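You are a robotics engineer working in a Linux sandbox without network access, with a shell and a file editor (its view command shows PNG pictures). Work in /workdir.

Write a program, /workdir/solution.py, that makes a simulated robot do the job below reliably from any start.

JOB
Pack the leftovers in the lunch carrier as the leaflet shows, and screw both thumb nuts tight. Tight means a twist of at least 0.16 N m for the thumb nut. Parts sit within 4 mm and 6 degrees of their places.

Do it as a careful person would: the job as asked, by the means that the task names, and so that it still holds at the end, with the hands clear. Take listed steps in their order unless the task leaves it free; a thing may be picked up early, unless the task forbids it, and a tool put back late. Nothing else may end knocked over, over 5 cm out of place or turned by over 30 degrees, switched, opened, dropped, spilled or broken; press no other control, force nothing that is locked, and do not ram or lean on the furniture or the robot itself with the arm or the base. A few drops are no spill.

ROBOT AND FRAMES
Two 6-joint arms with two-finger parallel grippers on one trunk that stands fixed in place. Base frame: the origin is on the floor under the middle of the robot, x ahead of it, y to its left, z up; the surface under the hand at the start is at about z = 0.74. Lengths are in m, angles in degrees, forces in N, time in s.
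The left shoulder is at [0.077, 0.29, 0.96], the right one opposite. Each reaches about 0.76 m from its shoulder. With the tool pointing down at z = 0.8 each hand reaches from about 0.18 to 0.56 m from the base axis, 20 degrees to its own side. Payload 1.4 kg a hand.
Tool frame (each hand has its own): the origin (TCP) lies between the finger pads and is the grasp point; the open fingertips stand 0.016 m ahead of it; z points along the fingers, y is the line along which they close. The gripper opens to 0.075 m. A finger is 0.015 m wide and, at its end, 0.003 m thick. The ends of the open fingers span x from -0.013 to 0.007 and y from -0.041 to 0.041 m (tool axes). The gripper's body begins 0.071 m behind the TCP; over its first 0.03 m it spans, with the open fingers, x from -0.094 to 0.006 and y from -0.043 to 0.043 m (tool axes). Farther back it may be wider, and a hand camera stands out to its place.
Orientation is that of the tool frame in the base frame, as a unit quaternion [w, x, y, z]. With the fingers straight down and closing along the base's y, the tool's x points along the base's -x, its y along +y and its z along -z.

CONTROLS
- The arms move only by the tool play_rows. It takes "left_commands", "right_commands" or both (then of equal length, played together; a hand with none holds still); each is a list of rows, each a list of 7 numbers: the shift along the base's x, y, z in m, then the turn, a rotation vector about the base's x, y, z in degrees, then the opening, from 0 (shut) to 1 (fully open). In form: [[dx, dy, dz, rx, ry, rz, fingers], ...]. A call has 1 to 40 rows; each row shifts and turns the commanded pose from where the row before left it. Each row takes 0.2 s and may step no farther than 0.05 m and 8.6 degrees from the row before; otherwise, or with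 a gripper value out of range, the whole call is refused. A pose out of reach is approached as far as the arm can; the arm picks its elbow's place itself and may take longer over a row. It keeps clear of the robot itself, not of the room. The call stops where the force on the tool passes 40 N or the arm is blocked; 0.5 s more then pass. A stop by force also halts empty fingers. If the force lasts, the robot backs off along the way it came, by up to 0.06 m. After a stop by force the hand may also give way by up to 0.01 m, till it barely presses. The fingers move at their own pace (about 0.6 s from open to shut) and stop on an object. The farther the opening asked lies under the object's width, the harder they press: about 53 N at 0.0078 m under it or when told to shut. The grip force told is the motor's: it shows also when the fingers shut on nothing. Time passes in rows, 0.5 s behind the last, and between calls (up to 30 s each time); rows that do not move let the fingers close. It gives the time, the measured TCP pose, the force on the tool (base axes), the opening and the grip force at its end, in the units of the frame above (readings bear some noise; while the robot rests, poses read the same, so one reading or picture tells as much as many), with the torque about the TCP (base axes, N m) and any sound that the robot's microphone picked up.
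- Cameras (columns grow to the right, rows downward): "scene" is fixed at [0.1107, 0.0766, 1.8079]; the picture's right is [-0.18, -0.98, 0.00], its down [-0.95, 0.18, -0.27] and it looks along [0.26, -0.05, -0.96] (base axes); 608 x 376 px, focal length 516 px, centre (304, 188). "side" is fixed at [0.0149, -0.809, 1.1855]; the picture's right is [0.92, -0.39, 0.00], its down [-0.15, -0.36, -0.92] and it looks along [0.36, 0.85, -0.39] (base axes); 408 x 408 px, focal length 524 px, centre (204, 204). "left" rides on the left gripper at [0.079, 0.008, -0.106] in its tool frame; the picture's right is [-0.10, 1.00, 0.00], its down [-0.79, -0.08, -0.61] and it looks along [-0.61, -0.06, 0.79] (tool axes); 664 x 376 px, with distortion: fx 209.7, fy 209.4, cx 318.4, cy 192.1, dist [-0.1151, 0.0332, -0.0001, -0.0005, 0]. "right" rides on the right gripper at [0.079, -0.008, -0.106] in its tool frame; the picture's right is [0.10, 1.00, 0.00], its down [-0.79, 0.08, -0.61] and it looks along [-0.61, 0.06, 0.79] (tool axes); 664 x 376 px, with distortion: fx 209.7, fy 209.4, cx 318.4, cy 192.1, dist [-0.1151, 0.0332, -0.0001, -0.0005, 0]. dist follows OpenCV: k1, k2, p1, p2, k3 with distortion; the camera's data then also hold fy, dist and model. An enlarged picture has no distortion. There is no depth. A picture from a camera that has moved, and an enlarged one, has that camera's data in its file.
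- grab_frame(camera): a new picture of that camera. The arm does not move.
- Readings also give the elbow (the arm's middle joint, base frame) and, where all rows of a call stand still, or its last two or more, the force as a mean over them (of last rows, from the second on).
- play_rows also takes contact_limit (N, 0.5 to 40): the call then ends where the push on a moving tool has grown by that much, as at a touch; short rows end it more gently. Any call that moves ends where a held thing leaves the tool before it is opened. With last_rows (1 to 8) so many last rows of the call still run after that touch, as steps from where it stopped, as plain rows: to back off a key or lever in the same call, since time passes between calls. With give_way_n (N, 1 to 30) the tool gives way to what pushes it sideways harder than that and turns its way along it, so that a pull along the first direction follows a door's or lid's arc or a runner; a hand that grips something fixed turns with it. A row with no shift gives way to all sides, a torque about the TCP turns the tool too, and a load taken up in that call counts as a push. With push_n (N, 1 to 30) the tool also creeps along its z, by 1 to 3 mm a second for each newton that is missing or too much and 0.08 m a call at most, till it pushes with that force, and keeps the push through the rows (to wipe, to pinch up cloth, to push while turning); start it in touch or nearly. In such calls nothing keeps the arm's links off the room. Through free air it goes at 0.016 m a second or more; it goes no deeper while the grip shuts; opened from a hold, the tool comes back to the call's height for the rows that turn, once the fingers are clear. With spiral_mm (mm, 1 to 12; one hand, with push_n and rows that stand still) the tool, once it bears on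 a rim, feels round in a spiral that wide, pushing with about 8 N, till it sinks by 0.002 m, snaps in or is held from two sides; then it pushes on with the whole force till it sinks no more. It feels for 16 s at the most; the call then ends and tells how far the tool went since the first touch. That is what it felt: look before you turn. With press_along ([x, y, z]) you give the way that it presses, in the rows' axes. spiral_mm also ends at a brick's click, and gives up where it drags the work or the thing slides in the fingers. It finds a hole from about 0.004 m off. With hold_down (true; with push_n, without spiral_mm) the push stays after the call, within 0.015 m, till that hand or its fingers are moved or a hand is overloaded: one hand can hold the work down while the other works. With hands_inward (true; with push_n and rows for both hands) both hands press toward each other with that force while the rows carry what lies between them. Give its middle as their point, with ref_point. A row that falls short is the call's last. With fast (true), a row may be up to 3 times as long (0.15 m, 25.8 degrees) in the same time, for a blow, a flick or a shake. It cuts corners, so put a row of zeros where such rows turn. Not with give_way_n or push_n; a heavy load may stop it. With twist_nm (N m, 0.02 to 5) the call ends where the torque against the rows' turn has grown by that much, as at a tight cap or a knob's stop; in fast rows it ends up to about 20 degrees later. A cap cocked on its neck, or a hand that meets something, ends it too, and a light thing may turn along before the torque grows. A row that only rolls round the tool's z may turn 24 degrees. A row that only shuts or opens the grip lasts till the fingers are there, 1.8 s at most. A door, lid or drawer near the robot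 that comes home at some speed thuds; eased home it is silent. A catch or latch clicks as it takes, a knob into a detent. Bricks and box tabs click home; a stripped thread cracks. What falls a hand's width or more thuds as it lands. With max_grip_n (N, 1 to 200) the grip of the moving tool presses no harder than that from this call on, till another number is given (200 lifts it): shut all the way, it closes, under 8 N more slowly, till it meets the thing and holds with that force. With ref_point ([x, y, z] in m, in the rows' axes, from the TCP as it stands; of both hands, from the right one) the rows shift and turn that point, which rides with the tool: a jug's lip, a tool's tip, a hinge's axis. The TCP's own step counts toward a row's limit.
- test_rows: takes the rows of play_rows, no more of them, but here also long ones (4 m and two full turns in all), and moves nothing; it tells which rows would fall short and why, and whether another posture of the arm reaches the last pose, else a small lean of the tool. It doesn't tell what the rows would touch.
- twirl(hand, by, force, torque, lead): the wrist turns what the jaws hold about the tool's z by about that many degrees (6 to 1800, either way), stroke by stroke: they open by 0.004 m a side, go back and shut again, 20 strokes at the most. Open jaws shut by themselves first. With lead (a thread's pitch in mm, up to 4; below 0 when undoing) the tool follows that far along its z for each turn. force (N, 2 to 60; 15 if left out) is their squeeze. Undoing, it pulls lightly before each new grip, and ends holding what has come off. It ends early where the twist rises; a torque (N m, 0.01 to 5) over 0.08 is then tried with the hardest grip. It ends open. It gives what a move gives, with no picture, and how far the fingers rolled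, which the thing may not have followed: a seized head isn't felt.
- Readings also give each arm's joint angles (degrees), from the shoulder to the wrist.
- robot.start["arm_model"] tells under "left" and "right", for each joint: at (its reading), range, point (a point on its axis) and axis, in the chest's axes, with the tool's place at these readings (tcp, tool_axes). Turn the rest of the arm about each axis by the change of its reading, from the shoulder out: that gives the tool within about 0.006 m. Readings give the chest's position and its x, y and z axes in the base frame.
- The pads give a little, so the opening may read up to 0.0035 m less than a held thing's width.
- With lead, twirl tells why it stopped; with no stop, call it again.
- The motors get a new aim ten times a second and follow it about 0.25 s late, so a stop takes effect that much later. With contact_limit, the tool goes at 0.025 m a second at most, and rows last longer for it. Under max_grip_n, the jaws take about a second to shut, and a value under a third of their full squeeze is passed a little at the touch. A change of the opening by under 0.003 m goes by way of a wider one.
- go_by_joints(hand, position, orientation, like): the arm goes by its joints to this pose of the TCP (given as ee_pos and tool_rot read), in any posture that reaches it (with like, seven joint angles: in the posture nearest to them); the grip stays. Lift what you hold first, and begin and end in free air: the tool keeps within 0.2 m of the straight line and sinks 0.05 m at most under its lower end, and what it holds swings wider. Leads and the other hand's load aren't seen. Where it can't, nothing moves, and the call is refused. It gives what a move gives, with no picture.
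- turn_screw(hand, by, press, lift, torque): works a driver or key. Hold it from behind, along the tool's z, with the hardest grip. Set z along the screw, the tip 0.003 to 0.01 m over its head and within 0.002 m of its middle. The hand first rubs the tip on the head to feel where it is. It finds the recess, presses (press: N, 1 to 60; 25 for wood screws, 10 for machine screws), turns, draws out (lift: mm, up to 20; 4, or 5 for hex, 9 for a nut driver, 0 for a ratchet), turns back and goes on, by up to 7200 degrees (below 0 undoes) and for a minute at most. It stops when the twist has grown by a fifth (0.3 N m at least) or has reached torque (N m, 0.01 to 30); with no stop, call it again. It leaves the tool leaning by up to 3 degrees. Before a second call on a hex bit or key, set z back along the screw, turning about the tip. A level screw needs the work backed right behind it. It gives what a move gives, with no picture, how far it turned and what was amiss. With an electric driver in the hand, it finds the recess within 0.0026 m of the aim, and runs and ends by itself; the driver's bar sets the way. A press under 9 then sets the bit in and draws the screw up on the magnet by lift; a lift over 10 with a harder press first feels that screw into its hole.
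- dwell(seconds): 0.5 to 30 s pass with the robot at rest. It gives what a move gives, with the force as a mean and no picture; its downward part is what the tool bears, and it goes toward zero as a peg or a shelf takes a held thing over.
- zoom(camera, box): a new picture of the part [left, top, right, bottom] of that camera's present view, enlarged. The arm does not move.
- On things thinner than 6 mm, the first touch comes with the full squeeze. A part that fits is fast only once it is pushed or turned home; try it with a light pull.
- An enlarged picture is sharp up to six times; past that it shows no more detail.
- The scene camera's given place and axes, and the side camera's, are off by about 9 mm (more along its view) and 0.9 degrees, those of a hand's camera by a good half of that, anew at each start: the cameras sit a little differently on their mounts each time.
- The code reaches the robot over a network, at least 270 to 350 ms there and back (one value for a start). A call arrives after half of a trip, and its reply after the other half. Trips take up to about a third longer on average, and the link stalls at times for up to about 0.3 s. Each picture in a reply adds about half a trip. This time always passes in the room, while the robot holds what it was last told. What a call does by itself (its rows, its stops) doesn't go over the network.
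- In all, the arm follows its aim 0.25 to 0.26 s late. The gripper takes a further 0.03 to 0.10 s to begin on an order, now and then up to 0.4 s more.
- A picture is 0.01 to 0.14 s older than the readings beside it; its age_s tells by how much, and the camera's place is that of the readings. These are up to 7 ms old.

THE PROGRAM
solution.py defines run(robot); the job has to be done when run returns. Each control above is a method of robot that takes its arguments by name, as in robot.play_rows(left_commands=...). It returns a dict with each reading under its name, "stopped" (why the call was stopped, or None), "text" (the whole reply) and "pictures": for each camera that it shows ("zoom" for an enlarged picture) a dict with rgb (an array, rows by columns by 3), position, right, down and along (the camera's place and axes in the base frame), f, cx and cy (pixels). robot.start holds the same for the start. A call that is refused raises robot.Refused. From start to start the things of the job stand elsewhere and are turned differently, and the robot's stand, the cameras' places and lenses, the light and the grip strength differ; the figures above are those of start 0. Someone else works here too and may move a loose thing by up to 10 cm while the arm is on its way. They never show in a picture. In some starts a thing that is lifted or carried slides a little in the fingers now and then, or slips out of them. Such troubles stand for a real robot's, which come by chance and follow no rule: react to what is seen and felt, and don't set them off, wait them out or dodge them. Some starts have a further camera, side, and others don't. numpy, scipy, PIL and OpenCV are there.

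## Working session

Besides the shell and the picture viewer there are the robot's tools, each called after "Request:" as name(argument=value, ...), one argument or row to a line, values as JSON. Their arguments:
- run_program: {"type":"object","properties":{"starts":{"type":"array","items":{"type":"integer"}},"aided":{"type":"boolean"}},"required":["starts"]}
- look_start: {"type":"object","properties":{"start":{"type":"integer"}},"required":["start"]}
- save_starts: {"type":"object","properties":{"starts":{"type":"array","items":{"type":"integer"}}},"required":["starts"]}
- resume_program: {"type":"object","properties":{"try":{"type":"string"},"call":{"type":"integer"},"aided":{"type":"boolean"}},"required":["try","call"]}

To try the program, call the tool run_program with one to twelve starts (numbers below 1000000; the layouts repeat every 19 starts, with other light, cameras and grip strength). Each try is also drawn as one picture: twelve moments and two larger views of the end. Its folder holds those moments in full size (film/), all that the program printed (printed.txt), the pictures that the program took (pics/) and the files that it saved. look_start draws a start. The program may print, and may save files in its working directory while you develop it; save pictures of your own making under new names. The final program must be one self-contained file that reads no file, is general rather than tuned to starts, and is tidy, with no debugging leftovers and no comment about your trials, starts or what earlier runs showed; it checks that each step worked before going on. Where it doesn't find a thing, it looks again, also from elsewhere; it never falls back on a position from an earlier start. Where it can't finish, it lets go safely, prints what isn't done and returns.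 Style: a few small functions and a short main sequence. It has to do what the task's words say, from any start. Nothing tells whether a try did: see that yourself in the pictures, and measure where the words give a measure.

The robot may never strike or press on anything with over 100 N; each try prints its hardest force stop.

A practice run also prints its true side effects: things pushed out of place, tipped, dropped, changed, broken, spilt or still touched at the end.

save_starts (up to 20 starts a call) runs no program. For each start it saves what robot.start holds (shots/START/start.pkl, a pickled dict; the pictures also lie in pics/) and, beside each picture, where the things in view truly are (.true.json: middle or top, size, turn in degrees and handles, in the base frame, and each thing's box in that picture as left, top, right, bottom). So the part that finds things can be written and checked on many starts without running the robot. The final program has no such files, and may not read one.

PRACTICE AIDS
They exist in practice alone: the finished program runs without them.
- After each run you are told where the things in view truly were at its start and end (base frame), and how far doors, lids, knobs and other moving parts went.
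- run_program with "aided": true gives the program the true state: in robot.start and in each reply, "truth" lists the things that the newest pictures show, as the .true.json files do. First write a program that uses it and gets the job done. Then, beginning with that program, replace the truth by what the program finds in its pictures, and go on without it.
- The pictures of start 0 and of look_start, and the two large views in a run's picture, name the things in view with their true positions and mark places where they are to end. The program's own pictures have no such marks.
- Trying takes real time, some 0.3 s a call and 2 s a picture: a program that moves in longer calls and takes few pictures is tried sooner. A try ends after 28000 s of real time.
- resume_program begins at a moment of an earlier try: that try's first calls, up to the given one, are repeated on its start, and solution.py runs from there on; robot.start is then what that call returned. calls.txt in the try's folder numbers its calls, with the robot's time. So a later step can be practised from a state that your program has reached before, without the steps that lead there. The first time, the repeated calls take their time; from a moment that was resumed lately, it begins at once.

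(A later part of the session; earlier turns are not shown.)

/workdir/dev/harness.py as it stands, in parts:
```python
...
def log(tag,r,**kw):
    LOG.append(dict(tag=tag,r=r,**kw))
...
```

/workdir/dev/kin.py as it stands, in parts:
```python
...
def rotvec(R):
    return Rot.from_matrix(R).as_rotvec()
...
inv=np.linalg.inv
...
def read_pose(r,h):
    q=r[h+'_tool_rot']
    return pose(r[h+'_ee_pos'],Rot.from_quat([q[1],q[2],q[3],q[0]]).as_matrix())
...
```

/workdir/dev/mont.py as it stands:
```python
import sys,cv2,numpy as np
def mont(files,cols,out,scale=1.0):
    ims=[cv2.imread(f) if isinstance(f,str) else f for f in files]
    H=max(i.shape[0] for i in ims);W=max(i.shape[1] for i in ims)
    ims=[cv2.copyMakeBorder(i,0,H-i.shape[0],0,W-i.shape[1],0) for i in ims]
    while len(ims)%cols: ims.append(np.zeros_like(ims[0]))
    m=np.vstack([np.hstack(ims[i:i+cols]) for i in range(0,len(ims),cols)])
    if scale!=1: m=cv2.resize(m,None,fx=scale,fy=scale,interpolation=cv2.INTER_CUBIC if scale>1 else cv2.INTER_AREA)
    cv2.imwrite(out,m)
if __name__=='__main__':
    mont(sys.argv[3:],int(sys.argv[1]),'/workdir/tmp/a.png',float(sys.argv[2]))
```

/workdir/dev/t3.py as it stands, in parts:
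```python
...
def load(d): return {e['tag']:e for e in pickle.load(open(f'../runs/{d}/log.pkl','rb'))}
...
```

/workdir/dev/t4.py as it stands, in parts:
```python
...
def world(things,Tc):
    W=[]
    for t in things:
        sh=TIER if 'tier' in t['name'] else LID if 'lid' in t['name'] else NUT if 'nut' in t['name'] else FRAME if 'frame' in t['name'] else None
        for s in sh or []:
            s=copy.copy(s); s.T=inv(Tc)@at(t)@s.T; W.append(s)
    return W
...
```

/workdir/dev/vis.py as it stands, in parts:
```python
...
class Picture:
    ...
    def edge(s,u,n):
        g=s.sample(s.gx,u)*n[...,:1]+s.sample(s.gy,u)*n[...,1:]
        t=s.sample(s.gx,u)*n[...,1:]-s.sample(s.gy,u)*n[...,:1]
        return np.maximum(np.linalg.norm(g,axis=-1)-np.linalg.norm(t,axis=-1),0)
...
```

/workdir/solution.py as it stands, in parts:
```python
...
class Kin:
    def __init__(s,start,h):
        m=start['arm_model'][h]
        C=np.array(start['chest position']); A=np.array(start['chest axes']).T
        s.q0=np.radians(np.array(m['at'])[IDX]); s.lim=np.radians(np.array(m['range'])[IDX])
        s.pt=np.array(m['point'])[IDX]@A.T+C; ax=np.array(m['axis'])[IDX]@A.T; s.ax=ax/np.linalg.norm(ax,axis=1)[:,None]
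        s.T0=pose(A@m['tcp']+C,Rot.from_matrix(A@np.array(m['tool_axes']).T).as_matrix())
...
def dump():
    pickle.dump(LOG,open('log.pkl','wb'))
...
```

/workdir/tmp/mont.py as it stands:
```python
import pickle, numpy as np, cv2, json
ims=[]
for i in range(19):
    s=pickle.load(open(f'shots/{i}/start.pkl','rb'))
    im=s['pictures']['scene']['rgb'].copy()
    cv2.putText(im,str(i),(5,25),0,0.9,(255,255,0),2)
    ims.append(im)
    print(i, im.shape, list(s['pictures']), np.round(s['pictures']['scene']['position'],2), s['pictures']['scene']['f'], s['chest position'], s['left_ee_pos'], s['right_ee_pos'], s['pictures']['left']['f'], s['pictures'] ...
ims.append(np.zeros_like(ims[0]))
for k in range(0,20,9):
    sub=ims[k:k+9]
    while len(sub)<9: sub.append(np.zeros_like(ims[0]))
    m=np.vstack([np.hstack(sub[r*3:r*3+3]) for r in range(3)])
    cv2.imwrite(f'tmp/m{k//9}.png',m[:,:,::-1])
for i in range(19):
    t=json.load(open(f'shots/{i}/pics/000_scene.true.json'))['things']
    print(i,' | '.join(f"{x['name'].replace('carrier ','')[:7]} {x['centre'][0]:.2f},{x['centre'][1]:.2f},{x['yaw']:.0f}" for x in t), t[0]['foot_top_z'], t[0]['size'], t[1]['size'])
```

```bash
cd /workdir/dev; cat > t11.py <<'E'
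from kin import *
exec(open('vis.py').read())
import pickle
L=pickle.load(open('../runs/004_start4/log.pkl','rb'))
last=None;n=0
for i,e in enumerate(L):
    if e.get('h')=='left': last=e['r']
    if e.get('cam')=='left' and n<14:
        r=e['r']; k=list(r['pictures'])[0]; p=r['pictures'][k]; n+=1
        P=Picture(p); M=inv(read_pose(last,'left'))@P.T
        print(e['tag'],M[:3,3],np.degrees(rotvec(M[:3,:3])),p['f'],p['cx'],p['cy'],p['rgb'].shape)
L=pickle.load(open('../runs/003_start0/log.pkl','rb'))
for e in L:
    if e.get('cam'):
        p=list(e['r']['pictures'].values())[0]; print(e['tag'],p['along'],p['f'],p.get('fy'),p['cx'],p['cy'],p['rgb'].shape)
print(L[-1]['r']['text'][:600] if L[-1].get('cam') else [e for e in L if e.get('cam')][-1]['r']['text'][:600])
E
python3 t11.py; grep -n "zoom_at\|snap(" e1.py | head -5
```

```text
left00 [ 0.0796  0.0076 -0.1058] [-28.5073 -31.3316  91.7972] 209.7 318.4 192.1 (376, 664, 3)
left01 [ 0.0797  0.0074 -0.1055] [-28.4653 -31.4039  91.8844] 209.7 318.4 192.1 (376, 664, 3)
left02 [ 0.0797  0.0077 -0.1061] [-28.288  -31.4089  91.8067] 209.7 318.4 192.1 (376, 664, 3)
left03 [ 0.0795  0.0075 -0.1055] [-28.4917 -31.4234  91.6987] 209.7 318.4 192.1 (376, 664, 3)
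left04 [ 0.0795  0.0077 -0.1055] [-28.4545 -31.3751  91.8916] 209.7 318.4 192.1 (376, 664, 3)
left05 [ 0.0797  0.0077 -0.1055] [-28.413  -31.3074  91.8418] 209.7 318.4 192.1 (376, 664, 3)
left06 [ 0.0797  0.0074 -0.1056] [-28.4259 -31.4099  91.8313] 209.7 318.4 192.1 (376, 664, 3)
left07 [ 0.0798  0.0077 -0.1057] [-28.4416 -31.4687  91.848 ] 209.7 318.4 192.1 (376, 664, 3)
left08 [ 0.0798  0.008  -0.1058] [-28.473  -31.4008  91.7807] 209.7 318.4 192.1 (376, 664, 3)
left09 [ 0.0795  0.0073 -0.1056] [-28.5492 -31.3325  91.8689] 209.7 318.4 192.1 (376, 664, 3)
left10 [ 0.0797  0.0078 -0.1058] [-28.4469 -31.3774  91.8312] 209.7 318.4 192.1 (376, 664, 3)
left11 [ 0.0796  0.008  -0.1056] [-28.4138 -31.3513  91.9   ] 209.7 318.4 192.1 (376, 664, 3)
left12 [ 0.0795  0.0079 -0.1054] [-28.3951 -31.3974  91.8544] 209.7 318.4 192.1 (376, 664, 3)
left13 [ 0.0796  0.0076 -0.1058] [-28.3183 -31.3082  91.8012] 209.7 318.4 192.1 (376, 664, 3)
sc_green [ 0.2648 -0.0498 -0.963 ] 3097.5 None 660.5 3.0 (376, 608, 3)
sc_frame [ 0.2648 -0.0498 -0.963 ] 2322.8 None 260.8 358.0 (376, 608, 3)
sc_lid [ 0.2648 -0.0498 -0.963 ] 3097.5 None -168.2 70.8 (376, 608, 3)
sc_cover [ 0.2648 -0.0498 -0.963 ] 3097.5 None -185.6 464.8 (376, 608, 3)
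sc_nut [ 0.2648 -0.0498 -0.963 ] 3097.5 None 265.9 22.2 (376, 608, 3)
sd_green [ 0.3584  0.8486 -0.3891] 3145.1 None 382.2 217.8 (408, 408, 3)
sd_frame [ 0.3584  0.8486 -0.3891] 3145.1 None -133.8 443.4 (408, 408, 3)
sd_base [ 0.3584  0.8486 -0.3891] 3145.1 None -118.2 86.4 (408, 408, 3)
sd_lid [ 0.3584  0.8486 -0.3891] 3145.1 None 107.4 -205.2 (408, 408, 3)
sd_cover [ 0.3584  0.8486 -0.3891] 3145.1 None -406.2 -136.8 (408, 408, 3)
sd_nut [ 0.3584  0.8486 -0.3891] 3145.1 None 277.2 29.4 (408, 408, 3)
L_above [-0.0567 -0.7871 -0.6144] 209.7 209.4 318.4 192.1 (376, 664, 3)
L_above_z [-0.0567 -0.7871 -0.6143] 378.8 None 213.3 307.1 (377, 664, 3)
L_shut [-0.0607 -0.7904 -0.6095] 209.7 209.4 318.4 192.1 (376, 664, 3)
L_shut_z [-0.0607 -0.7904 -0.6095] 508.9 None 327.5 206.5 (377, 664, 3)
2.43 times; it has an f, cx and cy of its own
12:        zoom_at(robot,'sc_'+n,'scene',sc,X,4.5 if n=='frame' else 6)
14:        zoom_at(robot,'sd_'+n,'side',sd,X,6)
18:    r=snap(robot,'L_above','left')
19:    zoom_at(robot,'L_above_z','left',r['pictures']['left'],[.354,.155,.775],2)
26:    snap(robot,'L_shut','left')
```

```bash
mkdir -p /workdir/src; cd /workdir/src; cat > a_geo.py <<'E'
"""Packs a three-tier lunch carrier and screws its two thumb nuts tight."""
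import itertools

import cv2
import numpy as np
from numpy.linalg import inv, norm
from scipy.ndimage import maximum_filter
from scipy.signal import fftconvolve
from scipy.spatial.transform import Rotation

DEG = np.pi / 180
TABLE = 0.74
ROD_X, ROD_TOP = 0.06, 0.163


class Trouble(Exception):
    """A step did not work."""


# Poses are 4 x 4 matrices.

def pose(place=(0, 0, 0), turn=(0, 0, 0)):
    T = np.eye(4)
    T[:3, :3] = cv2.Rodrigues(np.array(turn, float))[0]
    T[:3, 3] = place
    return T


def turn_of(T):
    return Rotation.from_matrix(T[:3, :3]).as_rotvec()


def yaw_of(T):
    return np.arctan2(T[1, 0], T[0, 0])


def tilt_of(T):
    return np.arccos(min(T[2, 2], 1))


def spin(yaw):
    return pose(turn=[0, 0, yaw])


def raised(T, height):
    return pose([0, 0, height]) @ T


def apply(T, points):
    return np.asarray(points, float) @ T[:3, :3].T + T[:3, 3]


def adjoint(T):
    R = T[:3, :3]
    return np.block([[R, np.cross(T[:3, 3], R.T).T], [np.zeros((3, 3)), R]])


def tool_pose(place, heading, lean=0):
    """Fingers down and leaning toward the heading, with the hand camera behind them."""
    return pose(place, [0, 0, heading]) @ pose(turn=[0, np.pi - lean, 0])


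def spread(shift, turn):
    """Standard deviations of a pose, from millimetres and degrees."""
    return np.r_[np.ones(3) * shift / 1000, np.ones(3) * turn * DEG]


# The parts are made of cylinders, with the foot at z = 0 and the ears along x.

class Cylinder:
    def __init__(self, radius, low, high, at=pose(), rings=(), foot=True):
        self.radius, self.low, self.high, self.at = np.ones(2) * radius, low, high, at
        self.inverse = inv(at)
        circles = [(self.radius, high)] + [(self.radius, low)] * foot + [(np.ones(2) * r, high) for r in rings]
        self.circles = [self.circle(r, z) for r, z in circles]

    @staticmethod
    def circle(r, z):
        a = np.linspace(0, 2 * np.pi, int(14 + 1300 * r[0]), endpoint=False)
        return np.c_[r[0] * np.cos(a), r[1] * np.sin(a), z + 0 * a]

    def outline(self, eye):
        """Points of the edges as seen from the eye, and beside each a second one along its edge."""
        points = list(self.circles)
        along = [np.roll(c, 1, 0) - np.roll(c, -1, 0) for c in points]
        x, y = apply(self.inverse, eye)[:2] / self.radius
        if np.hypot(x, y) > 1.02 and self.high - self.low > 0.009:
            for a in np.arctan2(y, x) + np.arccos(1 / np.hypot(x, y)) * np.array([-1, 1]):
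                z = np.arange(self.low + 0.002, self.high - 0.001, 0.003)
                points.append(np.c_[np.tile(self.radius * [np.cos(a), np.sin(a)], (len(z), 1)), z])
                along.append(np.tile([0, 0, 0.003], (len(z), 1)))
        points = np.vstack(points)
        return apply(self.at, np.stack([points, points + 0.02 * np.vstack(along)], 1))

    def hides(self, points, eye, grow):
        p = apply(self.inverse, points)
        d = apply(self.inverse, eye) - p + 1e-9
        q, v = p[:, :2] / (self.radius + grow), d[:, :2] / (self.radius + grow)
        a, b = (v * v).sum(1), (q * v).sum(1)
        root = np.sqrt(np.maximum(b * b - a * ((q * q).sum(1) - 1), 0))
        t = np.sort([(self.low - grow - p[:, 2]) / d[:, 2], (self.high + grow - p[:, 2]) / d[:, 2]], axis=0)
        return np.maximum((-b - root) / a, t[0]).clip(0) < np.minimum((-b + root) / a, t[1]).clip(None, 1)

    def distance(self, points):
        p = apply(self.inverse, points)
        side = norm(p[..., :2], axis=-1) * (1 - 1 / (norm(p[..., :2] / self.radius, axis=-1) + 1e-9))
        return np.maximum(side, np.maximum(self.low - p[..., 2], p[..., 2] - self.high))


def pair(*size, **more):
    return [Cylinder(*size, pose([x, 0, 0]), **more) for x in (-ROD_X, ROD_X)]


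TIER = [Cylinder(0.048, 0.0007, 0.044, rings=[0.0458])] + pair(0.0087, 0.029, 0.035, rings=[0.0046])
SHAPES = {
    'frame': [Cylinder((0.073, 0.056), 0, 0.0075)] + pair(0.0029, 0.008, 0.162, foot=False),
    'red tier': TIER, 'yellow tier': TIER, 'green tier': TIER,
    'lid': [Cylinder(0.048, 0.012, 0.014, rings=[0.041]), Cylinder(0.044, 0, 0.012),
            Cylinder(0.0085, 0.012, 0.0139, foot=False)],
    'cover': [Cylinder(0.048, 0, 0.0045)] + pair(0.0087, 0, 0.0055, rings=[0.0045])
             + [Cylinder(0.0074, -0.02, 0.02, pose([0, 0, 0.0363], [0, np.pi / 2, 0]))],
    'nut': [Cylinder(0.0128, 0.005, 0.016, rings=[0.0032])],
}

# Corners of a finger in the tool frame, y counted outward from its pad.
FINGER = np.array([[0.0066, 0, 0.0145], [0.0066, 0.0025, 0.0145], [0.0066, 0.0073, -0.0122],
                   [0.0066, 0.0214, -0.0458], [-0.0057, 0, 0.0145], [-0.0353, 0.001, -0.02],
                   [-0.095, 0, -0.055], [0.0066, 0, -0.06], [0.0066, 0.027, -0.06], [-0.0057, 0.0025, 0.0145]])


def fingers(width):
    return [(FINGER + [0, width / 2, 0]) * [1, side, 1] for side in (-1, 1)]


def finger_outline(width):
    t = np.linspace(0.05, 0.95, 12)[:, None, None] + np.array([[0], [0.01]])
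    return np.vstack([f[a] + t * (f[b] - f[a]) for f in fingers(width) for a, b in ((1, 2), (2, 3), (0, 4), (4, 5))])
E
cat > b_see.py <<'E'


# Seeing: one Kalman filter holds the poses of the parts and the errors of the arms and cameras.

def edge_field(image, blur):
    """Edges as complex numbers: the size is the contrast, the angle twice that of the gradient."""
    smooth = cv2.GaussianBlur(image, (0, 0), blur)
    g = (cv2.Sobel(smooth, -1, 1, 0) + 1j * cv2.Sobel(smooth, -1, 0, 1)) * (max(blur, 1) / 8)
    field = (g * g).sum(2)
    return (field / np.sqrt(np.abs(field) + 1e-9)).astype(np.complex64)


def soften(contrast):
    return contrast / (np.abs(contrast) + 0.04)


def sample(image, pixels):
    return cv2.remap(image, pixels.astype(np.float32), None, cv2.INTER_LINEAR)


class Picture:
    def __init__(self, data, camera):
        self.rgb, self.camera = data['rgb'], camera
        self.size = np.array(self.rgb.shape[1::-1])
        self.focal = np.array([data['f'], data.get('fy', data['f'])])
        self.centre = np.array([data['cx'], data['cy']]) - 0.5
        self.lens = data.get('dist', (0, 0))
        self.log = np.log(self.rgb.astype(np.float32) + 25)
        self.clear = np.pad(np.ones(self.size[::-1] - 6, np.uint8), 3)
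        self.fields = {}

    def project(self, points, view=None):
        p = apply(inv(self.camera.pose() if view is None else view), points)
        u = p[..., :2] / np.maximum(p[..., 2:], 1e-3)
        r = np.minimum((u * u).sum(-1, keepdims=True), 4)
        return u * (1 + self.lens[0] * r + self.lens[1] * r * r) * self.focal + self.centre

    def shows(self, pixels):
        x, y = np.moveaxis(np.clip(pixels, 0, self.size - 1).astype(int), -1, 0)
        return self.clear[y, x] > 0

    def contrast(self, pixels, normals, blur=0.8):
        """Strength of the edges across the normals (one for each row of pixels)."""
        if blur not in self.fields:
            field = edge_field(self.log, blur)
            self.fields[blur] = np.dstack([field.real, field.imag])
        field, twice = sample(self.fields[blur], pixels), (normals @ [1, 1j])[:, None] ** 2
        return field[..., 0] * twice.real + field[..., 1] * twice.imag

    def nearest_edges(self, pixels, normals, reach):
        """For each pixel the offset of the likeliest edge along its normal, and a weight."""
        steps = np.linspace(-2.5, 2.5, int(np.clip(10 * reach, 15, 61)) | 1) * reach
        e = self.contrast(pixels[:, None] + steps[:, None] * normals[:, None], normals).clip(0)
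        before, here, after = e[:, :-2], e[:, 1:-1], e[:, 2:]
        bend = np.minimum(before - 2 * here + after, -1e-9)
        offsets = steps[1:-1] + (steps[1] - steps[0]) * np.clip((before - after) / bend / 2, -1, 1)
        weights = ((here >= before) & (here > after)) * soften(here) * np.exp(-0.5 * (offsets / reach) ** 2)
        return (offsets * weights ** 3).sum(1) / ((weights ** 3).sum(1) + 1e-12), weights.max(1)


class Node:
    """A pose on a parent's, with six errors in the filter."""

    def __init__(self, world, parent, local, doubt, kind=None):
        self.world, self.kind, self.solids = world, kind, SHAPES.get(kind, [])
        self.slot = slice(len(world.x), len(world.x) + 6)
        world.x, world.P = np.pad(world.x, (0, 6)), np.pad(world.P, (0, 6))
        self.attach(parent, local, doubt)

    def attach(self, parent, local, doubt):
        self.parent, self.local = parent, local
        self.forget(0, doubt)

    def forget(self, keep, doubt):
        """Keeps only a share of what is known about the errors, and adds new doubt."""
        self.world.x[self.slot] *= keep
        self.world.P[self.slot] *= keep
        self.world.P[:, self.slot] *= keep
        self.world.P[self.slot, self.slot] += np.diag(doubt ** 2)

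    def offset(self):
        x = self.world.x[self.slot]
        return self.local @ pose(x[:3], x[3:])

    def pose(self):
        return self.parent.pose() @ self.offset() if self.parent else self.offset()

    def twists(self):
        return adjoint(self.pose())

    def jacobian(self):
        J = self.parent.jacobian() if self.parent else np.zeros((6, len(self.world.x)))
        J[:, self.slot] = self.twists()
        return J


class World:
    def __init__(self):
        self.x, self.P, self.bodies = np.zeros(0), np.zeros((0, 0)), []

    def visible(self, body, picture):
        """The part of the body's outline that the picture shows, in the body's frame."""
        T, eye = body.pose(), picture.camera.pose()[:3, 3]
        edges = np.vstack([solid.outline(apply(inv(T), eye)) for solid in body.solids])
        edges = edges[picture.shows(picture.project(apply(T, edges[:, 0])))]
        for other in [body] + [b for b in self.bodies if b is not body]:
            back = inv(other.pose())
            for solid in other.solids:
                grow = -0.0002 if other is body else 0.0005
                edges = edges[~solid.hides(apply(back @ T, edges[:, 0]), apply(back, eye), grow)]
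        return edges

    def linearise(self, picture, outlines):
        """Pixels and normals of the outlines, and how the errors move the pixels along the normals."""
        view, sway, parts = picture.camera.pose(), picture.camera.jacobian(), []
        for body, edges in outlines.items():
            points = apply(body.pose(), edges)
            pixels, ahead = np.moveaxis(picture.project(points, view), 1, 0)
            normals = (ahead - pixels)[:, ::-1] * [1, -1] / (norm(ahead - pixels, axis=1)[:, None] + 1e-12)
            moved = picture.project(points[:, :1] + 1e-5 * np.eye(3), view) - pixels[:, None]
            slope = (moved * normals[:, None]).sum(2) / 1e-5
            J = np.c_[slope, np.cross(points[:, 0], slope)] @ (body.jacobian() - sway)
            parts.append((pixels, normals, J, norm(slope, axis=1)))
        return [np.concatenate(column) for column in zip(*parts)]

    def update(self, prior, J, offsets, weights):
        """One Gauss-Newton step away from the prior; gives the covariance that goes with it."""
        P = np.linalg.solve(np.eye(len(prior)) + self.P @ (J.T * weights) @ J, self.P)
        self.x = prior + P @ (J.T * weights) @ (offsets + J @ (self.x - prior))
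        return (P + P.T) / 2

    def shifts(self, picture, pixels, normals, doubt):
        """The few shifts of an outline in the picture that bring it best onto edges."""
        steps = np.linspace(-3.5, 3.5, 35) * doubt
        grid = np.stack(np.meshgrid(steps, steps), -1).reshape(-1, 2)
        found = soften(picture.contrast(pixels[:, None] + grid, normals, round(max(doubt / 5, 0.8), 1)))
        score = (found.mean(0) - 0.01 * (grid ** 2).sum(1) / doubt ** 2).reshape(35, 35)
        peaks = np.flatnonzero(score == maximum_filter(score, 5))
        return grid[peaks[np.argsort(-score.flat[peaks])[:3]]]

    def fit(self, picture, outlines, least=0.3):
        """Fits the outlines to the picture, keeps the result if it matches well, and gives the match (0 to 1)."""
        if sum(map(len, outlines.values())) < 15:
            return 0
        prior, results = self.x.copy(), []
        pixels, normals, J0, scale = self.linearise(picture, outlines)
        doubt = max(np.percentile(np.sqrt(((J0 @ self.P) * J0).sum(1)), 80), 1.5)
        finest = max(0.0003 * np.median(scale), 0.8)
        for shift in [np.zeros(2), *self.shifts(picture, pixels, normals, doubt)]:
            self.x = prior
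            self.update(prior, J0, normals @ shift, np.full(len(J0), 1 / doubt ** 2))
            for reach in np.r_[np.geomspace(max(doubt / 2.5, finest), finest, 9), finest, finest]:
                at, across, J, _ = self.linearise(picture, outlines)
                offsets, weights = picture.nearest_edges(at, across, reach)
                P = self.update(prior, J, offsets, (weights / reach) ** 2 / 4)
            surprise = (self.x - prior) @ np.linalg.solve(self.P + 1e-14 * np.eye(len(P)), self.x - prior)
            results.append((weights.mean() - 0.002 * surprise, self.x, P))
        match, x, P = max(results, key=lambda result: result[0])
        self.x, self.P = (x, P) if match >= least else (prior, self.P)
        return match

    def observe(self, picture, bodies, least=0.3):
        return self.fit(picture, {body: self.visible(body, picture) for body in bodies}, least)


class Camera(Node):
    def __init__(self, world, robot, name, tool=None):
        data = robot.start['pictures'][name]
        view = pose(data['position'])
        view[:3, :3] = Rotation.from_matrix(np.c_[data['right'], data['down'], data['along']]).as_matrix()
        if tool:
            super().__init__(world, tool, inv(tool.pose()) @ view, spread(4, 0.4))
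        else:
            super().__init__(world, None, view, spread([6, 6, 10], 0.6))
        self.robot, self.name, self.whole = robot, name, Picture(data, self)

    def shoot(self, points=None):
        """A new picture, enlarged to what it has to show."""
        if points is None:
            return Picture(self.robot.grab_frame(camera=self.name)['pictures'][self.name], self)
        size = self.whole.size
        pixels = np.clip(self.whole.project(points).reshape(-1, 2), 0, size)
        half = size * np.clip((np.ptp(pixels, axis=0) / size).max() + 0.05, 0.25, 0.998) / 2
        middle = np.clip((pixels.min(0) + pixels.max(0)) / 2, half + 0.1, size - half - 0.1)
        box = np.r_[middle - half, middle + half].tolist()
        return Picture(self.robot.zoom(camera=self.name, box=box)['pictures']['zoom'], self)
E
cat > c_arm.py <<'E'


# Moving: the arms are soft and sticky, so each move is read back and corrected.

JOINTS = [0, 1, 3, 4, 5, 6]
FRICTION = np.array([0.45, 0.7, -0.7, 0.6, 0.4, 0.4]) * DEG
FLEX = spread(1.5, 0.4)


class Linkage(Node):
    """The chain from the shoulder to the tool; its errors are the zeros of the joints."""

    def __init__(self, world, start, hand):
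        model, chest = start['arm_model'][hand], pose(start['chest position'])
        chest[:3, :3] = np.transpose(start['chest axes'])
        shoulder = pose(model['point'][0])
        self.zero, self.limits = (np.array(model[key])[JOINTS] * DEG for key in ('at', 'range'))
        self.pivots = apply(inv(shoulder), model['point'])[JOINTS]
        axes = np.array(model['axis'])[JOINTS]
        self.axes = axes / norm(axes, axis=1)[:, None]
        self.tool = inv(shoulder) @ pose(model['tcp'], turn_of(np.transpose(model['tool_axes'])))
        self.mount, self.q = chest @ shoulder, self.zero
        super().__init__(world, Node(world, None, self.mount, spread(4, 0.8)), None, np.full(6, 1.5 * DEG))

    def forward(self, q):
        """The tool's pose from the shoulder, and the twists of the joints."""
        T, axes, pivots = np.eye(4), [], []
        for pivot, axis, angle in zip(self.pivots, self.axes, q - self.zero):
            axes.append(T[:3, :3] @ axis)
            pivots.append(apply(T, pivot))
            link = pose(turn=axis * angle)
            link[:3, 3] = pivot - link[:3, :3] @ pivot
            T = T @ link
        return T @ self.tool, np.c_[np.cross(pivots, axes), axes].T

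    def inverse(self, goal, q=None):
        """Joint angles for a pose from the shoulder, or None if the arm is too short."""
        if q is None:
            _, bearing, _, heading, _, _ = polar(goal)
            q = np.r_[-bearing, self.zero[1:5], heading]
        for _ in range(30):
            T, J = self.forward(q)
            J[:3] += np.cross(J[3:].T, T[:3, 3]).T
            error = np.r_[goal[:3, 3] - T[:3, 3], turn_of(goal @ inv(T))]
            if np.abs(error).max() < 2e-5:
                return q
            step = np.linalg.solve(J.T @ J + 1e-6 * np.eye(6), J.T @ error)
            q = q + step * min(1, 0.4 / np.abs(step).max())
        return None

    def offset(self):
        return self.forward(self.q + self.world.x[self.slot])[0]

    def twists(self):
        return adjoint(self.parent.pose()) @ self.forward(self.q + self.world.x[self.slot])[1]


def polar(T):
    """A tool pose as radius, bearing, height, heading from the bearing, side lean and lean."""
    bearing = np.arctan2(T[1, 3], T[0, 3])
    angles = Rotation.from_matrix((spin(-bearing) @ T @ pose(turn=[0, np.pi, 0]))[:3, :3]).as_euler('ZXY')
    return np.r_[np.hypot(T[0, 3], T[1, 3]), bearing, T[2, 3], angles]


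def from_polar(v):
    hand = pose([v[0], 0, v[2]], Rotation.from_euler('ZXY', v[3:]).as_rotvec())
    return spin(v[1]) @ hand @ pose(turn=[0, np.pi, 0])


class Arm:
    def __init__(self, world, robot, hand):
        self.world, self.robot, self.hand = world, robot, hand
        self.side = 1 if hand == 'left' else -1
        self.links = Linkage(world, robot.start, hand)
        self.tool = Node(world, self.links, np.eye(4), FLEX)
        self.read(robot.start)
        self.camera = Camera(world, robot, hand, self.tool)
        self.command, self.sag, self.opening = self.links.q, np.zeros(6), 0.075

    def read(self, reply):
        w, x, y, z = reply[self.hand + '_tool_rot']
        T = pose(reply[self.hand + '_ee_pos'], Rotation.from_quat([x, y, z, w]).as_rotvec())
        angles = np.array(reply[self.hand + '_joint angles'])[JOINTS] * DEG
        q = self.links.inverse(inv(self.links.mount) @ T, angles)
        q = angles if q is None else (q + angles) / 2
        keep = np.exp(-0.01 - norm(q - self.links.q) ** 2)
        self.tool.forget(keep, FLEX * np.sqrt(1 - keep ** 2))
        self.links.q, self.width = q, reply[self.hand + '_width']

    def solve(self, goal):
        """The readings at which the tool is truly at the goal, or None."""
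        q = self.links.inverse(inv(self.links.parent.pose()) @ goal @ inv(self.tool.offset()))
        return None if q is None else q - self.world.x[self.links.slot]

    def margin(self, goal):
        """How far the joints stay from their limits, and the elbow from straight, at the goal."""
        q = self.solve(goal)
        if q is None:
            return -np.pi
        return min((q - self.links.limits[:, 0]).min(), (self.links.limits[:, 1] - q).min(), q[2] - 20 * DEG)

    def play(self, path, **options):
        """Commands a path of joint angles."""
        poses = [self.links.mount @ self.links.forward(q)[0] for q in [self.command, *path]]
        rows = []
        for a, b in zip(poses, poses[1:]):
            shift, turn = b[:3, 3] - a[:3, 3], turn_of(b @ inv(a)) / DEG
            count = int(max(norm(shift) / 0.049, norm(turn) / 8.5)) + 1
            rows += [np.r_[shift / count, turn / count, self.opening / 0.075].tolist()] * count
        self.command = path[-1]
        for first in range(0, len(rows), 40):
            reply = self.robot.play_rows(**{self.hand + '_commands': rows[first:first + 40]}, **options)
            self.read(reply)
            if reply['stopped']:
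                self.command = self.links.q
                raise Trouble(f"the {self.hand} arm was stopped: {reply['stopped']}")

    def move(self, goal, speed=0.15, quiver=0, rest=0):
        """Moves to the goal. A quiver that dies away in the last rows keeps the joints from sticking."""
        target = self.solve(goal)
        if target is None:
            raise Trouble(f'the {self.hand} arm does not reach')
        A, B = (self.links.forward(q)[0] for q in (self.command, target + self.sag))
        a, b = polar(A), polar(B)
        count = int(max(norm(B[:3, 3] - A[:3, 3]) / speed * 5, norm((b - a)[[1, 3, 4, 5]]) / DEG / 5.5)) + 1
        q, path = self.command, []
        for i in range(count + rest):
            share = (1 - np.cos(np.pi * min((i + 1) / count, 1))) / 2
            solved = self.links.inverse(from_polar(a + share * (b - a)), q)
            q = q if solved is None else solved
            path.append(q + (-1) ** i * quiver * min((count + rest - 1 - i) / 9, 1) * FRICTION)
        self.play(np.clip(path, *(self.links.limits + [0.3 * DEG, -0.3 * DEG]).T))
        return target - self.links.q

    def settle(self, goal, within=0.001, speed=0.15):
        """Comes to rest at the goal in free air, and learns how far the joints sag there."""
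        self.move(goal, speed)
        for _ in range(5):
            self.sag = self.sag + 0.8 * self.move(goal, quiver=1.6, rest=10)
            error = inv(goal) @ self.tool.pose()
            if norm(error[:3, 3]) + 0.05 * norm(turn_of(error)) < within:
                break

    def grip(self, opening, **options):
        self.opening = opening
        self.play([self.command] * 2, **options)

    def park(self):
        self.move(tool_pose([0.15, self.side * 0.53, 0.96], self.side * 60 * DEG, 10 * DEG), 0.2)

    def shoot(self, bodies=None):
        """A picture of the hand camera, with the gripper blanked out."""
        picture = self.camera.shoot(bodies and np.vstack([extent(body) for body in bodies]))
        palm = list(itertools.product((-0.09, 0.014), (-0.07, 0.07), (-0.052, -0.07)))
        pieces = [f[list(corners)] for f in fingers(self.width) for corners in ((0, 1, 2, 4, 5, 7), range(2, 4), (2, 3, 5, 6, 7, 8))]
        for corners in pieces + [palm]:
            hull = cv2.convexHull(picture.project(apply(self.tool.pose(), corners)).astype(np.int32))
            cv2.fillPoly(picture.clear, [hull], 0)
            cv2.polylines(picture.clear, [hull], True, 0, int(picture.focal[0] / 50) + 2)
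        return picture

    def find_fingers(self):
        """Learns from the outline of the fingers how the camera sits on the hand."""
        edges = finger_outline(self.width)
        return self.world.fit(self.camera.shoot(apply(self.tool.pose(), edges)), {self.tool: edges})


def extent(body):
    return apply(body.pose(), np.vstack([apply(s.at, c) for s in body.solids for c in s.circles]))
E
cat > z_dev.py <<'E'


import pickle, time
CALLS = []; OBS = []; CTX = {}
class Recorder:
    def __init__(s, robot):
        s._r = robot; s.start = robot.start; s.Refused = robot.Refused; s.truth = robot.start.get('truth'); s.t = 0
        CALLS.append(('start', {}, robot.start))
    def __getattr__(s, name):
        def call(**kw):
            r = getattr(s._r, name)(**kw)
            CALLS.append((name, kw, r)); s.truth = r.get('truth'); s.t = r.get('time_s', s.t); s.last = r
            odd = [(k, v) for k, v in r.items() if 'reach' in k or 'sound' in k]
            if odd or r.get('stopped'): print('  !', len(CALLS) - 1, name, r.get('stopped'), odd)
            return r
        return call
def dev_dump():
    pickle.dump(dict(calls=CALLS, obs=OBS), open('log.pkl', 'wb'))
E
cat > /workdir/src/mk.sh <<'E'
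#!/bin/bash
cd /workdir/src; cat "$@" > ../solution.py; python3 -c "import ast;ast.parse(open('/workdir/solution.py').read())"
E
chmod +x mk.sh
cat > x1.py <<'E'
def run(robot):
    robot = Recorder(robot)
    try:
        w = World(); arms = [Arm(w, robot, h) for h in ('left', 'right')]; scene = Camera(w, robot, 'scene')
        for a in arms: a.park()
        for y in (-0.3, 0.03, 0.36):
            scene.shoot(list(itertools.product((0.25, 0.64), (y - 0.22, y + 0.22), (TABLE,))))
        for a in arms: print(a.hand, round(a.find_fingers(), 2), np.round(w.x[a.camera.slot] * 1000, 1), end=' ')
        for a in arms:
            a.move(tool_pose([0.36, a.side * 0.22, 0.98], -a.side * 10 * DEG, 10 * DEG)); a.shoot()
            a.move(tool_pose([0.38, a.side * 0.1, 0.98], -a.side * 80 * DEG, 20 * DEG)); a.shoot()
            a.park()
    finally: dev_dump()
E
./mk.sh a_geo.py b_see.py c_arm.py z_dev.py x1.py
cat > ../dev/t12.py <<'E'
import pickle,sys
exec(open('/workdir/solution.py').read())
np.set_printoptions(precision=3,suppress=True,linewidth=170)
class R: 
    start=pickle.load(open('/workdir/shots/0/start.pkl','rb'))
    def play_rows(s,**k):
        print(len(list(k.values())[0])); return dict(s.start,stopped=None)
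w=World(); a=Arm(w,R(),'left'); print(a.tool.pose(), a.links.q/DEG)
for h in (-90,0,60):
  G=tool_pose([.4,.1,.9],h*DEG,20*DEG); t=time.time(); print(a.solve(G)/DEG,time.time()-t)
t=time.time();a.park();print(time.time()-t)
edges = finger_outline(a.width); t=time.time(); print(w.fit(a.camera.whole,{a.tool:edges}),w.x[a.camera.slot]*1000,time.time()-t)
E
python3 ../dev/t12.py
```

```text
[[-1.     0.005  0.004  0.311]
 [ 0.005  1.    -0.017  0.118]
 [-0.004 -0.017 -1.     0.961]
 [ 0.     0.     0.     1.   ]] [31.357 15.887 90.789 72.605 89.267 31.111]
[ 28.46   24.235  92.508  53.401  72.504 -59.989] 0.0018606185913085938
[ 31.637  21.184  97.35   44.246 100.34   30.1  ] 0.0011675357818603516
[ 32.705  29.047  85.15   66.79  109.973  92.913] 0.0011255741119384766
21
0.023566246032714844
0.6771603990607314 [-0.029 -3.305 -0.523  2.865 -1.622 -4.369] 0.18384814262390137
```

Request:
run_program(
  starts=[1,2,3,10,11,12,13,15],
  aided=true,
)

```text
start 1: the program ran to its end; ended at 43 s after 17 calls; force stops 0; side effects: none; picture: runs/008_start1/film.png
truly, at the start (base frame, m): carrier frame middle [0.473, -0.009, 0.821], turned -91.0 degrees; fried rice tier middle [0.395, 0.365, 0.762], turned 178.0 degrees; chicken tier middle [0.482, 0.165, 0.762], turned -88.0 degrees; broccoli tier middle [0.35, 0.222, 0.762], turned -80.0 degrees; inner lid middle [0.329, -0.159, 0.747], turned -89.0 degrees; inner lid middle [0.446, -0.327, 0.747], turned -178.0 degrees; carrier cover middle [0.48, -0.184, 0.762], turned -86.0 degrees; thumb nut middle [0.376, 0.073, 0.748], turned 74.0 degrees; thumb nut middle [0.351, 0.001, 0.748], turned -106.0 degrees; carrier leaflet middle [0.613, -0.024, 0.888], turned -91.0 degrees
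truly, at the end (base frame, m): carrier frame middle [0.473, -0.009, 0.821], turned -91.0 degrees; fried rice tier middle [0.395, 0.365, 0.762], turned 178.0 degrees; chicken tier middle [0.482, 0.165, 0.762], turned -88.0 degrees; broccoli tier middle [0.35, 0.222, 0.762], turned -80.0 degrees; inner lid middle [0.329, -0.159, 0.747], turned -89.0 degrees; inner lid middle [0.446, -0.327, 0.747], turned -178.0 degrees; carrier cover middle [0.48, -0.184, 0.762], turned -86.0 degrees; thumb nut middle [0.376, 0.073, 0.748], turned 74.0 degrees; thumb nut middle [0.351, 0.001, 0.748], turned -106.0 degrees; short log middle [0.404, -0.63, 0.754], turned -3.0 degrees; window log middle [0.334, -0.76, 0.754], turned -92.0 degrees; door log middle [0.394, -0.76, 0.754], turned -87.0 degrees; window log middle [0.459, -0.76, 0.754], turned -88.0 degrees
left 0.79 [ 0.3  2.5  1.6 -3.1  0.5 -0.3] right 0.48 [ 5.8  2.3 -1.2 -3.1  1.7 -2.3]

start 2: the program ran to its end; ended at 43 s after 17 calls; force stops 0; side effects: none; picture: runs/008_start2/film.png
truly, at the start (base frame, m): carrier frame middle [0.47, 0.037, 0.821], turned -89.0 degrees; fried rice tier middle [0.472, 0.434, 0.762], turned -82.0 degrees; chicken tier middle [0.532, 0.215, 0.762], turned -88.0 degrees; broccoli tier middle [0.389, 0.2, 0.762], turned -95.0 degrees; inner lid middle [0.392, -0.122, 0.747], turned 82.0 degrees; inner lid middle [0.387, -0.33, 0.747], turned -57.0 degrees; carrier cover middle [0.515, -0.128, 0.762], turned -94.0 degrees; thumb nut middle [0.562, 0.353, 0.748], turned 74.0 degrees; thumb nut middle [0.377, 0.361, 0.748], turned 114.0 degrees; carrier leaflet middle [0.664, 0.06, 0.888], turned -89.0 degrees
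truly, at the end (base frame, m): carrier frame middle [0.47, 0.037, 0.821], turned -89.0 degrees; fried rice tier middle [0.472, 0.434, 0.762], turned -82.0 degrees; chicken tier middle [0.532, 0.215, 0.762], turned -88.0 degrees; broccoli tier middle [0.389, 0.2, 0.762], turned -95.0 degrees; inner lid middle [0.392, -0.122, 0.747], turned 82.0 degrees; inner lid middle [0.387, -0.33, 0.747], turned -57.0 degrees; carrier cover middle [0.515, -0.128, 0.762], turned -94.0 degrees; thumb nut middle [0.562, 0.353, 0.748], turned 74.0 degrees; thumb nut middle [0.377, 0.361, 0.748], turned 114.0 degrees; window log middle [0.384, -0.71, 0.754], turned -92.0 degrees; short log middle [0.454, -0.58, 0.754], turned -3.0 degrees; door log middle [0.444, -0.71, 0.754], turned -87.0 degrees
left 0.79 [ 1.3  7.7  1.5 -3.5  2.   4. ] right 0.72 [-1.1 -4.1 -1.   0.1  0.5  6.4]

start 3: the program ran to its end; ended at 43 s after 17 calls; force stops 0; side effects: none; picture: runs/008_start3/film.png
truly, at the start (base frame, m): carrier frame middle [0.514, 0.09, 0.821], turned -90.0 degrees; fried rice tier middle [0.518, 0.449, 0.762], turned -19.0 degrees; chicken tier middle [0.527, 0.288, 0.762], turned -89.0 degrees; broccoli tier middle [0.395, 0.252, 0.762], turned -96.0 degrees; inner lid middle [0.386, -0.035, 0.747], turned -93.0 degrees; inner lid middle [0.497, -0.272, 0.747], turned 105.0 degrees; carrier cover middle [0.532, -0.088, 0.762], turned -86.0 degrees; thumb nut middle [0.393, 0.406, 0.748], turned -94.0 degrees; thumb nut middle [0.405, -0.162, 0.748], turned -19.0 degrees; carrier leaflet middle [0.658, 0.09, 0.888], turned -90.0 degrees
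truly, at the end (base frame, m): carrier frame middle [0.514, 0.09, 0.821], turned -90.0 degrees; fried rice tier middle [0.518, 0.449, 0.762], turned -19.0 degrees; chicken tier middle [0.527, 0.288, 0.762], turned -89.0 degrees; broccoli tier middle [0.395, 0.252, 0.762], turned -96.0 degrees; inner lid middle [0.386, -0.035, 0.747], turned -93.0 degrees; inner lid middle [0.497, -0.272, 0.747], turned 105.0 degrees; carrier cover middle [0.532, -0.088, 0.762], turned -86.0 degrees; thumb nut middle [0.393, 0.406, 0.748], turned -94.0 degrees; thumb nut middle [0.405, -0.162, 0.748], turned -19.0 degrees; window log middle [0.384, -0.66, 0.754], turned -92.0 degrees; short log middle [0.454, -0.53, 0.754], turned -3.0 degrees; door log middle [0.444, -0.66, 0.754], turned -87.0 degrees; window log middle [0.509, -0.66, 0.754], turned -88.0 degrees
left 0.73 [-0.3 -7.3 -2.4  5.2  4.   8.5] right 0.77 [-1.2 -7.  -5.4  1.4 -1.3 -0.3]

start 10: the program ran to its end; ended at 44 s after 17 calls; force stops 0; side effects: none; picture: runs/008_start10/film.png
truly, at the start (base frame, m): carrier frame middle [0.46, 0.004, 0.821], turned -89.0 degrees; fried rice tier middle [0.515, 0.378, 0.762], turned 32.0 degrees; chicken tier middle [0.456, 0.208, 0.762], turned -87.0 degrees; broccoli tier middle [0.301, 0.25, 0.762], turned 93.0 degrees; inner lid middle [0.358, -0.155, 0.747], turned -93.0 degrees; inner lid middle [0.364, -0.353, 0.747], turned 2.0 degrees; carrier cover middle [0.482, -0.188, 0.762], turned -86.0 degrees; thumb nut middle [0.366, 0.403, 0.748], turned 49.0 degrees; thumb nut middle [0.302, -0.043, 0.748], turned 14.0 degrees; carrier leaflet middle [0.608, -0.01, 0.888], turned -90.0 degrees
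truly, at the end (base frame, m): carrier frame middle [0.46, 0.004, 0.821], turned -89.0 degrees; fried rice tier middle [0.515, 0.378, 0.762], turned 32.0 degrees; chicken tier middle [0.456, 0.208, 0.762], turned -87.0 degrees; broccoli tier middle [0.301, 0.25, 0.762], turned 93.0 degrees; inner lid middle [0.358, -0.155, 0.747], turned -93.0 degrees; inner lid middle [0.364, -0.353, 0.747], turned 2.0 degrees; carrier cover middle [0.482, -0.188, 0.762], turned -86.0 degrees; thumb nut middle [0.366, 0.403, 0.748], turned 49.0 degrees; thumb nut middle [0.302, -0.043, 0.748], turned 14.0 degrees; short log middle [0.404, -0.63, 0.754], turned -3.0 degrees; window log middle [0.334, -0.76, 0.754], turned -92.0 degrees; door log middle [0.394, -0.76, 0.754], turned -87.0 degrees; window log middle [0.459, -0.76, 0.754], turned -88.0 degrees
left 0.32 [ 0.5  2.2 -2.9  1.6 -1.9 -4.9] right 0.79 [-1.2  4.4  1.6 -3.7  2.5  8.7]

start 11: the program ran to its end; ended at 44 s after 17 calls; force stops 0; side effects: none; picture: runs/008_start11/film.png
truly, at the start (base frame, m): carrier frame middle [0.526, 0.026, 0.821], turned -89.0 degrees; fried rice tier middle [0.456, 0.392, 0.762], turned 13.0 degrees; chicken tier middle [0.532, 0.215, 0.762], turned -88.0 degrees; broccoli tier middle [0.409, 0.225, 0.762], turned -93.0 degrees; inner lid middle [0.386, -0.066, 0.747], turned -82.0 degrees; inner lid middle [0.402, -0.241, 0.747], turned -84.0 degrees; carrier cover middle [0.529, -0.169, 0.762], turned 96.0 degrees; thumb nut middle [0.432, 0.043, 0.748], turned 62.0 degrees; thumb nut middle [0.412, 0.108, 0.748], turned 5.0 degrees; carrier leaflet middle [0.664, 0.041, 0.888], turned -91.0 degrees
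truly, at the end (base frame, m): carrier frame middle [0.526, 0.026, 0.821], turned -89.0 degrees; fried rice tier middle [0.456, 0.392, 0.762], turned 13.0 degrees; chicken tier middle [0.532, 0.215, 0.762], turned -88.0 degrees; broccoli tier middle [0.409, 0.225, 0.762], turned -93.0 degrees; inner lid middle [0.386, -0.066, 0.747], turned -82.0 degrees; inner lid middle [0.402, -0.241, 0.747], turned -84.0 degrees; carrier cover middle [0.529, -0.169, 0.762], turned 96.0 degrees; thumb nut middle [0.432, 0.043, 0.748], turned 62.0 degrees; thumb nut middle [0.412, 0.108, 0.748], turned 5.0 degrees; window log middle [0.384, -0.71, 0.754], turned -92.0 degrees; short log middle [0.454, -0.58, 0.754], turned -3.0 degrees; door log middle [0.444, -0.71, 0.754], turned -87.0 degrees; window log middle [0.509, -0.71, 0.754], turned -88.0 degrees
left 0.7 [-7.3 -2.   8.5 -0.7  0.3  7.3] right 0.77 [ 4.7 -2.   0.8 -3.4  3.3  4.2]

start 12: the program ran to its end; ended at 42 s after 17 calls; force stops 0; side effects: none; picture: runs/008_start12/film.png
truly, at the start (base frame, m): carrier frame middle [0.464, 0.09, 0.821], turned -90.0 degrees; fried rice tier middle [0.478, 0.448, 0.762], turned 72.0 degrees; chicken tier middle [0.482, 0.265, 0.762], turned -88.0 degrees; broccoli tier middle [0.351, 0.277, 0.762], turned -98.0 degrees; inner lid middle [0.344, -0.087, 0.747], turned -88.0 degrees; inner lid middle [0.372, -0.285, 0.747], turned 105.0 degrees; carrier cover middle [0.472, -0.071, 0.762], turned -90.0 degrees; thumb nut middle [0.302, 0.166, 0.748], turned -65.0 degrees; thumb nut middle [0.604, -0.183, 0.748], turned 156.0 degrees; carrier leaflet middle [0.61, 0.086, 0.888], turned -90.0 degrees
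truly, at the end (base frame, m): carrier frame middle [0.464, 0.09, 0.821], turned -90.0 degrees; fried rice tier middle [0.478, 0.448, 0.762], turned 72.0 degrees; chicken tier middle [0.482, 0.265, 0.762], turned -88.0 degrees; broccoli tier middle [0.351, 0.277, 0.762], turned -98.0 degrees; inner lid middle [0.344, -0.087, 0.747], turned -88.0 degrees; inner lid middle [0.372, -0.285, 0.747], turned 105.0 degrees; carrier cover middle [0.472, -0.071, 0.762], turned -90.0 degrees; thumb nut middle [0.302, 0.166, 0.748], turned -65.0 degrees; thumb nut middle [0.604, -0.183, 0.748], turned 156.0 degrees; window log middle [0.334, -0.66, 0.754], turned -92.0 degrees; short log middle [0.404, -0.53, 0.754], turned -3.0 degrees; door log middle [0.394, -0.66, 0.754], turned -87.0 degrees; window log middle [0.459, -0.66, 0.754], turned -88.0 degrees
left 0.75 [-1.6  5.4  0.3 -1.6  1.6  7.5] right 0.46 [ 1.4 -1.7 -1.6 -0.3  0.5 -2. ]

start 13: the program ran to its end; ended at 43 s after 17 calls; force stops 0; side effects: none; picture: runs/008_start13/film.png
truly, at the start (base frame, m): carrier frame middle [0.474, 0.007, 0.821], turned -94.0 degrees; fried rice tier middle [0.56, 0.343, 0.762], turned 75.0 degrees; chicken tier middle [0.49, 0.175, 0.762], turned 90.0 degrees; broccoli tier middle [0.337, 0.193, 0.762], turned -105.0 degrees; inner lid middle [0.331, -0.209, 0.747], turned 107.0 degrees; inner lid middle [0.396, -0.355, 0.747], turned -153.0 degrees; carrier cover middle [0.462, -0.182, 0.762], turned -84.0 degrees; thumb nut middle [0.328, 0.072, 0.748], turned 132.0 degrees; thumb nut middle [0.315, -0.015, 0.748], turned 101.0 degrees; carrier leaflet middle [0.608, -0.01, 0.888], turned -90.0 degrees
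truly, at the end (base frame, m): carrier frame middle [0.474, 0.007, 0.821], turned -94.0 degrees; fried rice tier middle [0.56, 0.343, 0.762], turned 75.0 degrees; chicken tier middle [0.49, 0.175, 0.762], turned 90.0 degrees; broccoli tier middle [0.337, 0.193, 0.762], turned -105.0 degrees; inner lid middle [0.331, -0.209, 0.747], turned 107.0 degrees; inner lid middle [0.396, -0.355, 0.747], turned -153.0 degrees; carrier cover middle [0.462, -0.182, 0.762], turned -84.0 degrees; thumb nut middle [0.328, 0.072, 0.748], turned 132.0 degrees; thumb nut middle [0.315, -0.015, 0.748], turned 101.0 degrees; short log middle [0.404, -0.63, 0.754], turned -3.0 degrees; window log middle [0.334, -0.76, 0.754], turned -92.0 degrees; door log middle [0.394, -0.76, 0.754], turned -87.0 degrees; window log middle [0.459, -0.76, 0.754], turned -88.0 degrees
left 0.52 [ 2.8  3.7 -5.3 -4.  -1.4 -5.7] right 0.79 [-1.3  1.4  3.   3.8  0.4  2.6]

start 15: the program ran to its end; ended at 42 s after 17 calls; force stops 0; side effects: none; picture: runs/008_start15/film.png
truly, at the start (base frame, m): carrier frame middle [0.464, -0.01, 0.821], turned -90.0 degrees; fried rice tier middle [0.366, 0.362, 0.762], turned -59.0 degrees; chicken tier middle [0.482, 0.165, 0.762], turned -88.0 degrees; broccoli tier middle [0.33, 0.162, 0.762], turned 47.0 degrees; inner lid middle [0.332, -0.057, 0.747], turned -158.0 degrees; inner lid middle [0.393, -0.363, 0.747], turned -34.0 degrees; carrier cover middle [0.475, -0.187, 0.762], turned -91.0 degrees; thumb nut middle [0.53, 0.316, 0.748], turned 24.0 degrees; thumb nut middle [0.383, -0.188, 0.748], turned -35.0 degrees; carrier leaflet middle [0.608, -0.01, 0.888], turned -90.0 degrees
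truly, at the end (base frame, m): carrier frame middle [0.464, -0.01, 0.821], turned -90.0 degrees; fried rice tier middle [0.366, 0.362, 0.762], turned -59.0 degrees; chicken tier middle [0.482, 0.165, 0.762], turned -88.0 degrees; broccoli tier middle [0.33, 0.162, 0.762], turned 47.0 degrees; inner lid middle [0.332, -0.057, 0.747], turned -158.0 degrees; inner lid middle [0.393, -0.363, 0.747], turned -34.0 degrees; carrier cover middle [0.475, -0.187, 0.762], turned -91.0 degrees; thumb nut middle [0.53, 0.316, 0.748], turned 24.0 degrees; thumb nut middle [0.383, -0.188, 0.748], turned -35.0 degrees; short log middle [0.404, -0.63, 0.754], turned -3.0 degrees; window log middle [0.334, -0.76, 0.754], turned -92.0 degrees; door log middle [0.394, -0.76, 0.754], turned -87.0 degrees; window log middle [0.459, -0.76, 0.754], turned -88.0 degrees
left 0.8 [-3.1  3.   4.7 -0.8  0.9  1.9] right 0.8 [-1.  -3.6 -6.4 -0.1  1.3  2. ]
```

```bash
ls /workdir/runs
```

```text
002_start0
003_start0
004_start0
004_start4
004_start8
005_start2
006_start0
007_start0
007_start8
008_start1
008_start10
008_start11
008_start12
008_start13
008_start15
008_start2
008_start3
```

```bash
cd /workdir/dev; cat > lib.py <<'E'
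import pickle,sys,time,glob,json
sys.path.insert(0,'/workdir/dev')
from mont import mont
def load_src(*names):
    return ''.join(open('/workdir/src/'+n).read() for n in names)
def load(run):
    return pickle.load(open(glob.glob(f'/workdir/runs/{run}')[0]+'/log.pkl','rb'))
def pics(L):
    return [(i,list(r['pictures'].values())[0]) for i,(n,k,r) in enumerate(L['calls']) if n in('zoom','grab_frame')]
E
cat > t13.py <<'E'
from lib import *
ims=[]
for s in (10,12,13):
    P=pics(load(f'008_start{s}')); ims+=[P[i][1]['rgb'][:,:,::-1] for i in (0,1,2)]
for s in (10,):
    P=pics(load(f'008_start{s}')); ims+=[P[i][1]['rgb'][:,:,::-1] for i in (3,5,6)]
mont(ims,3,'/workdir/tmp/a.png',0.8)
E
python3 t13.py
```

```text
(no output)
```

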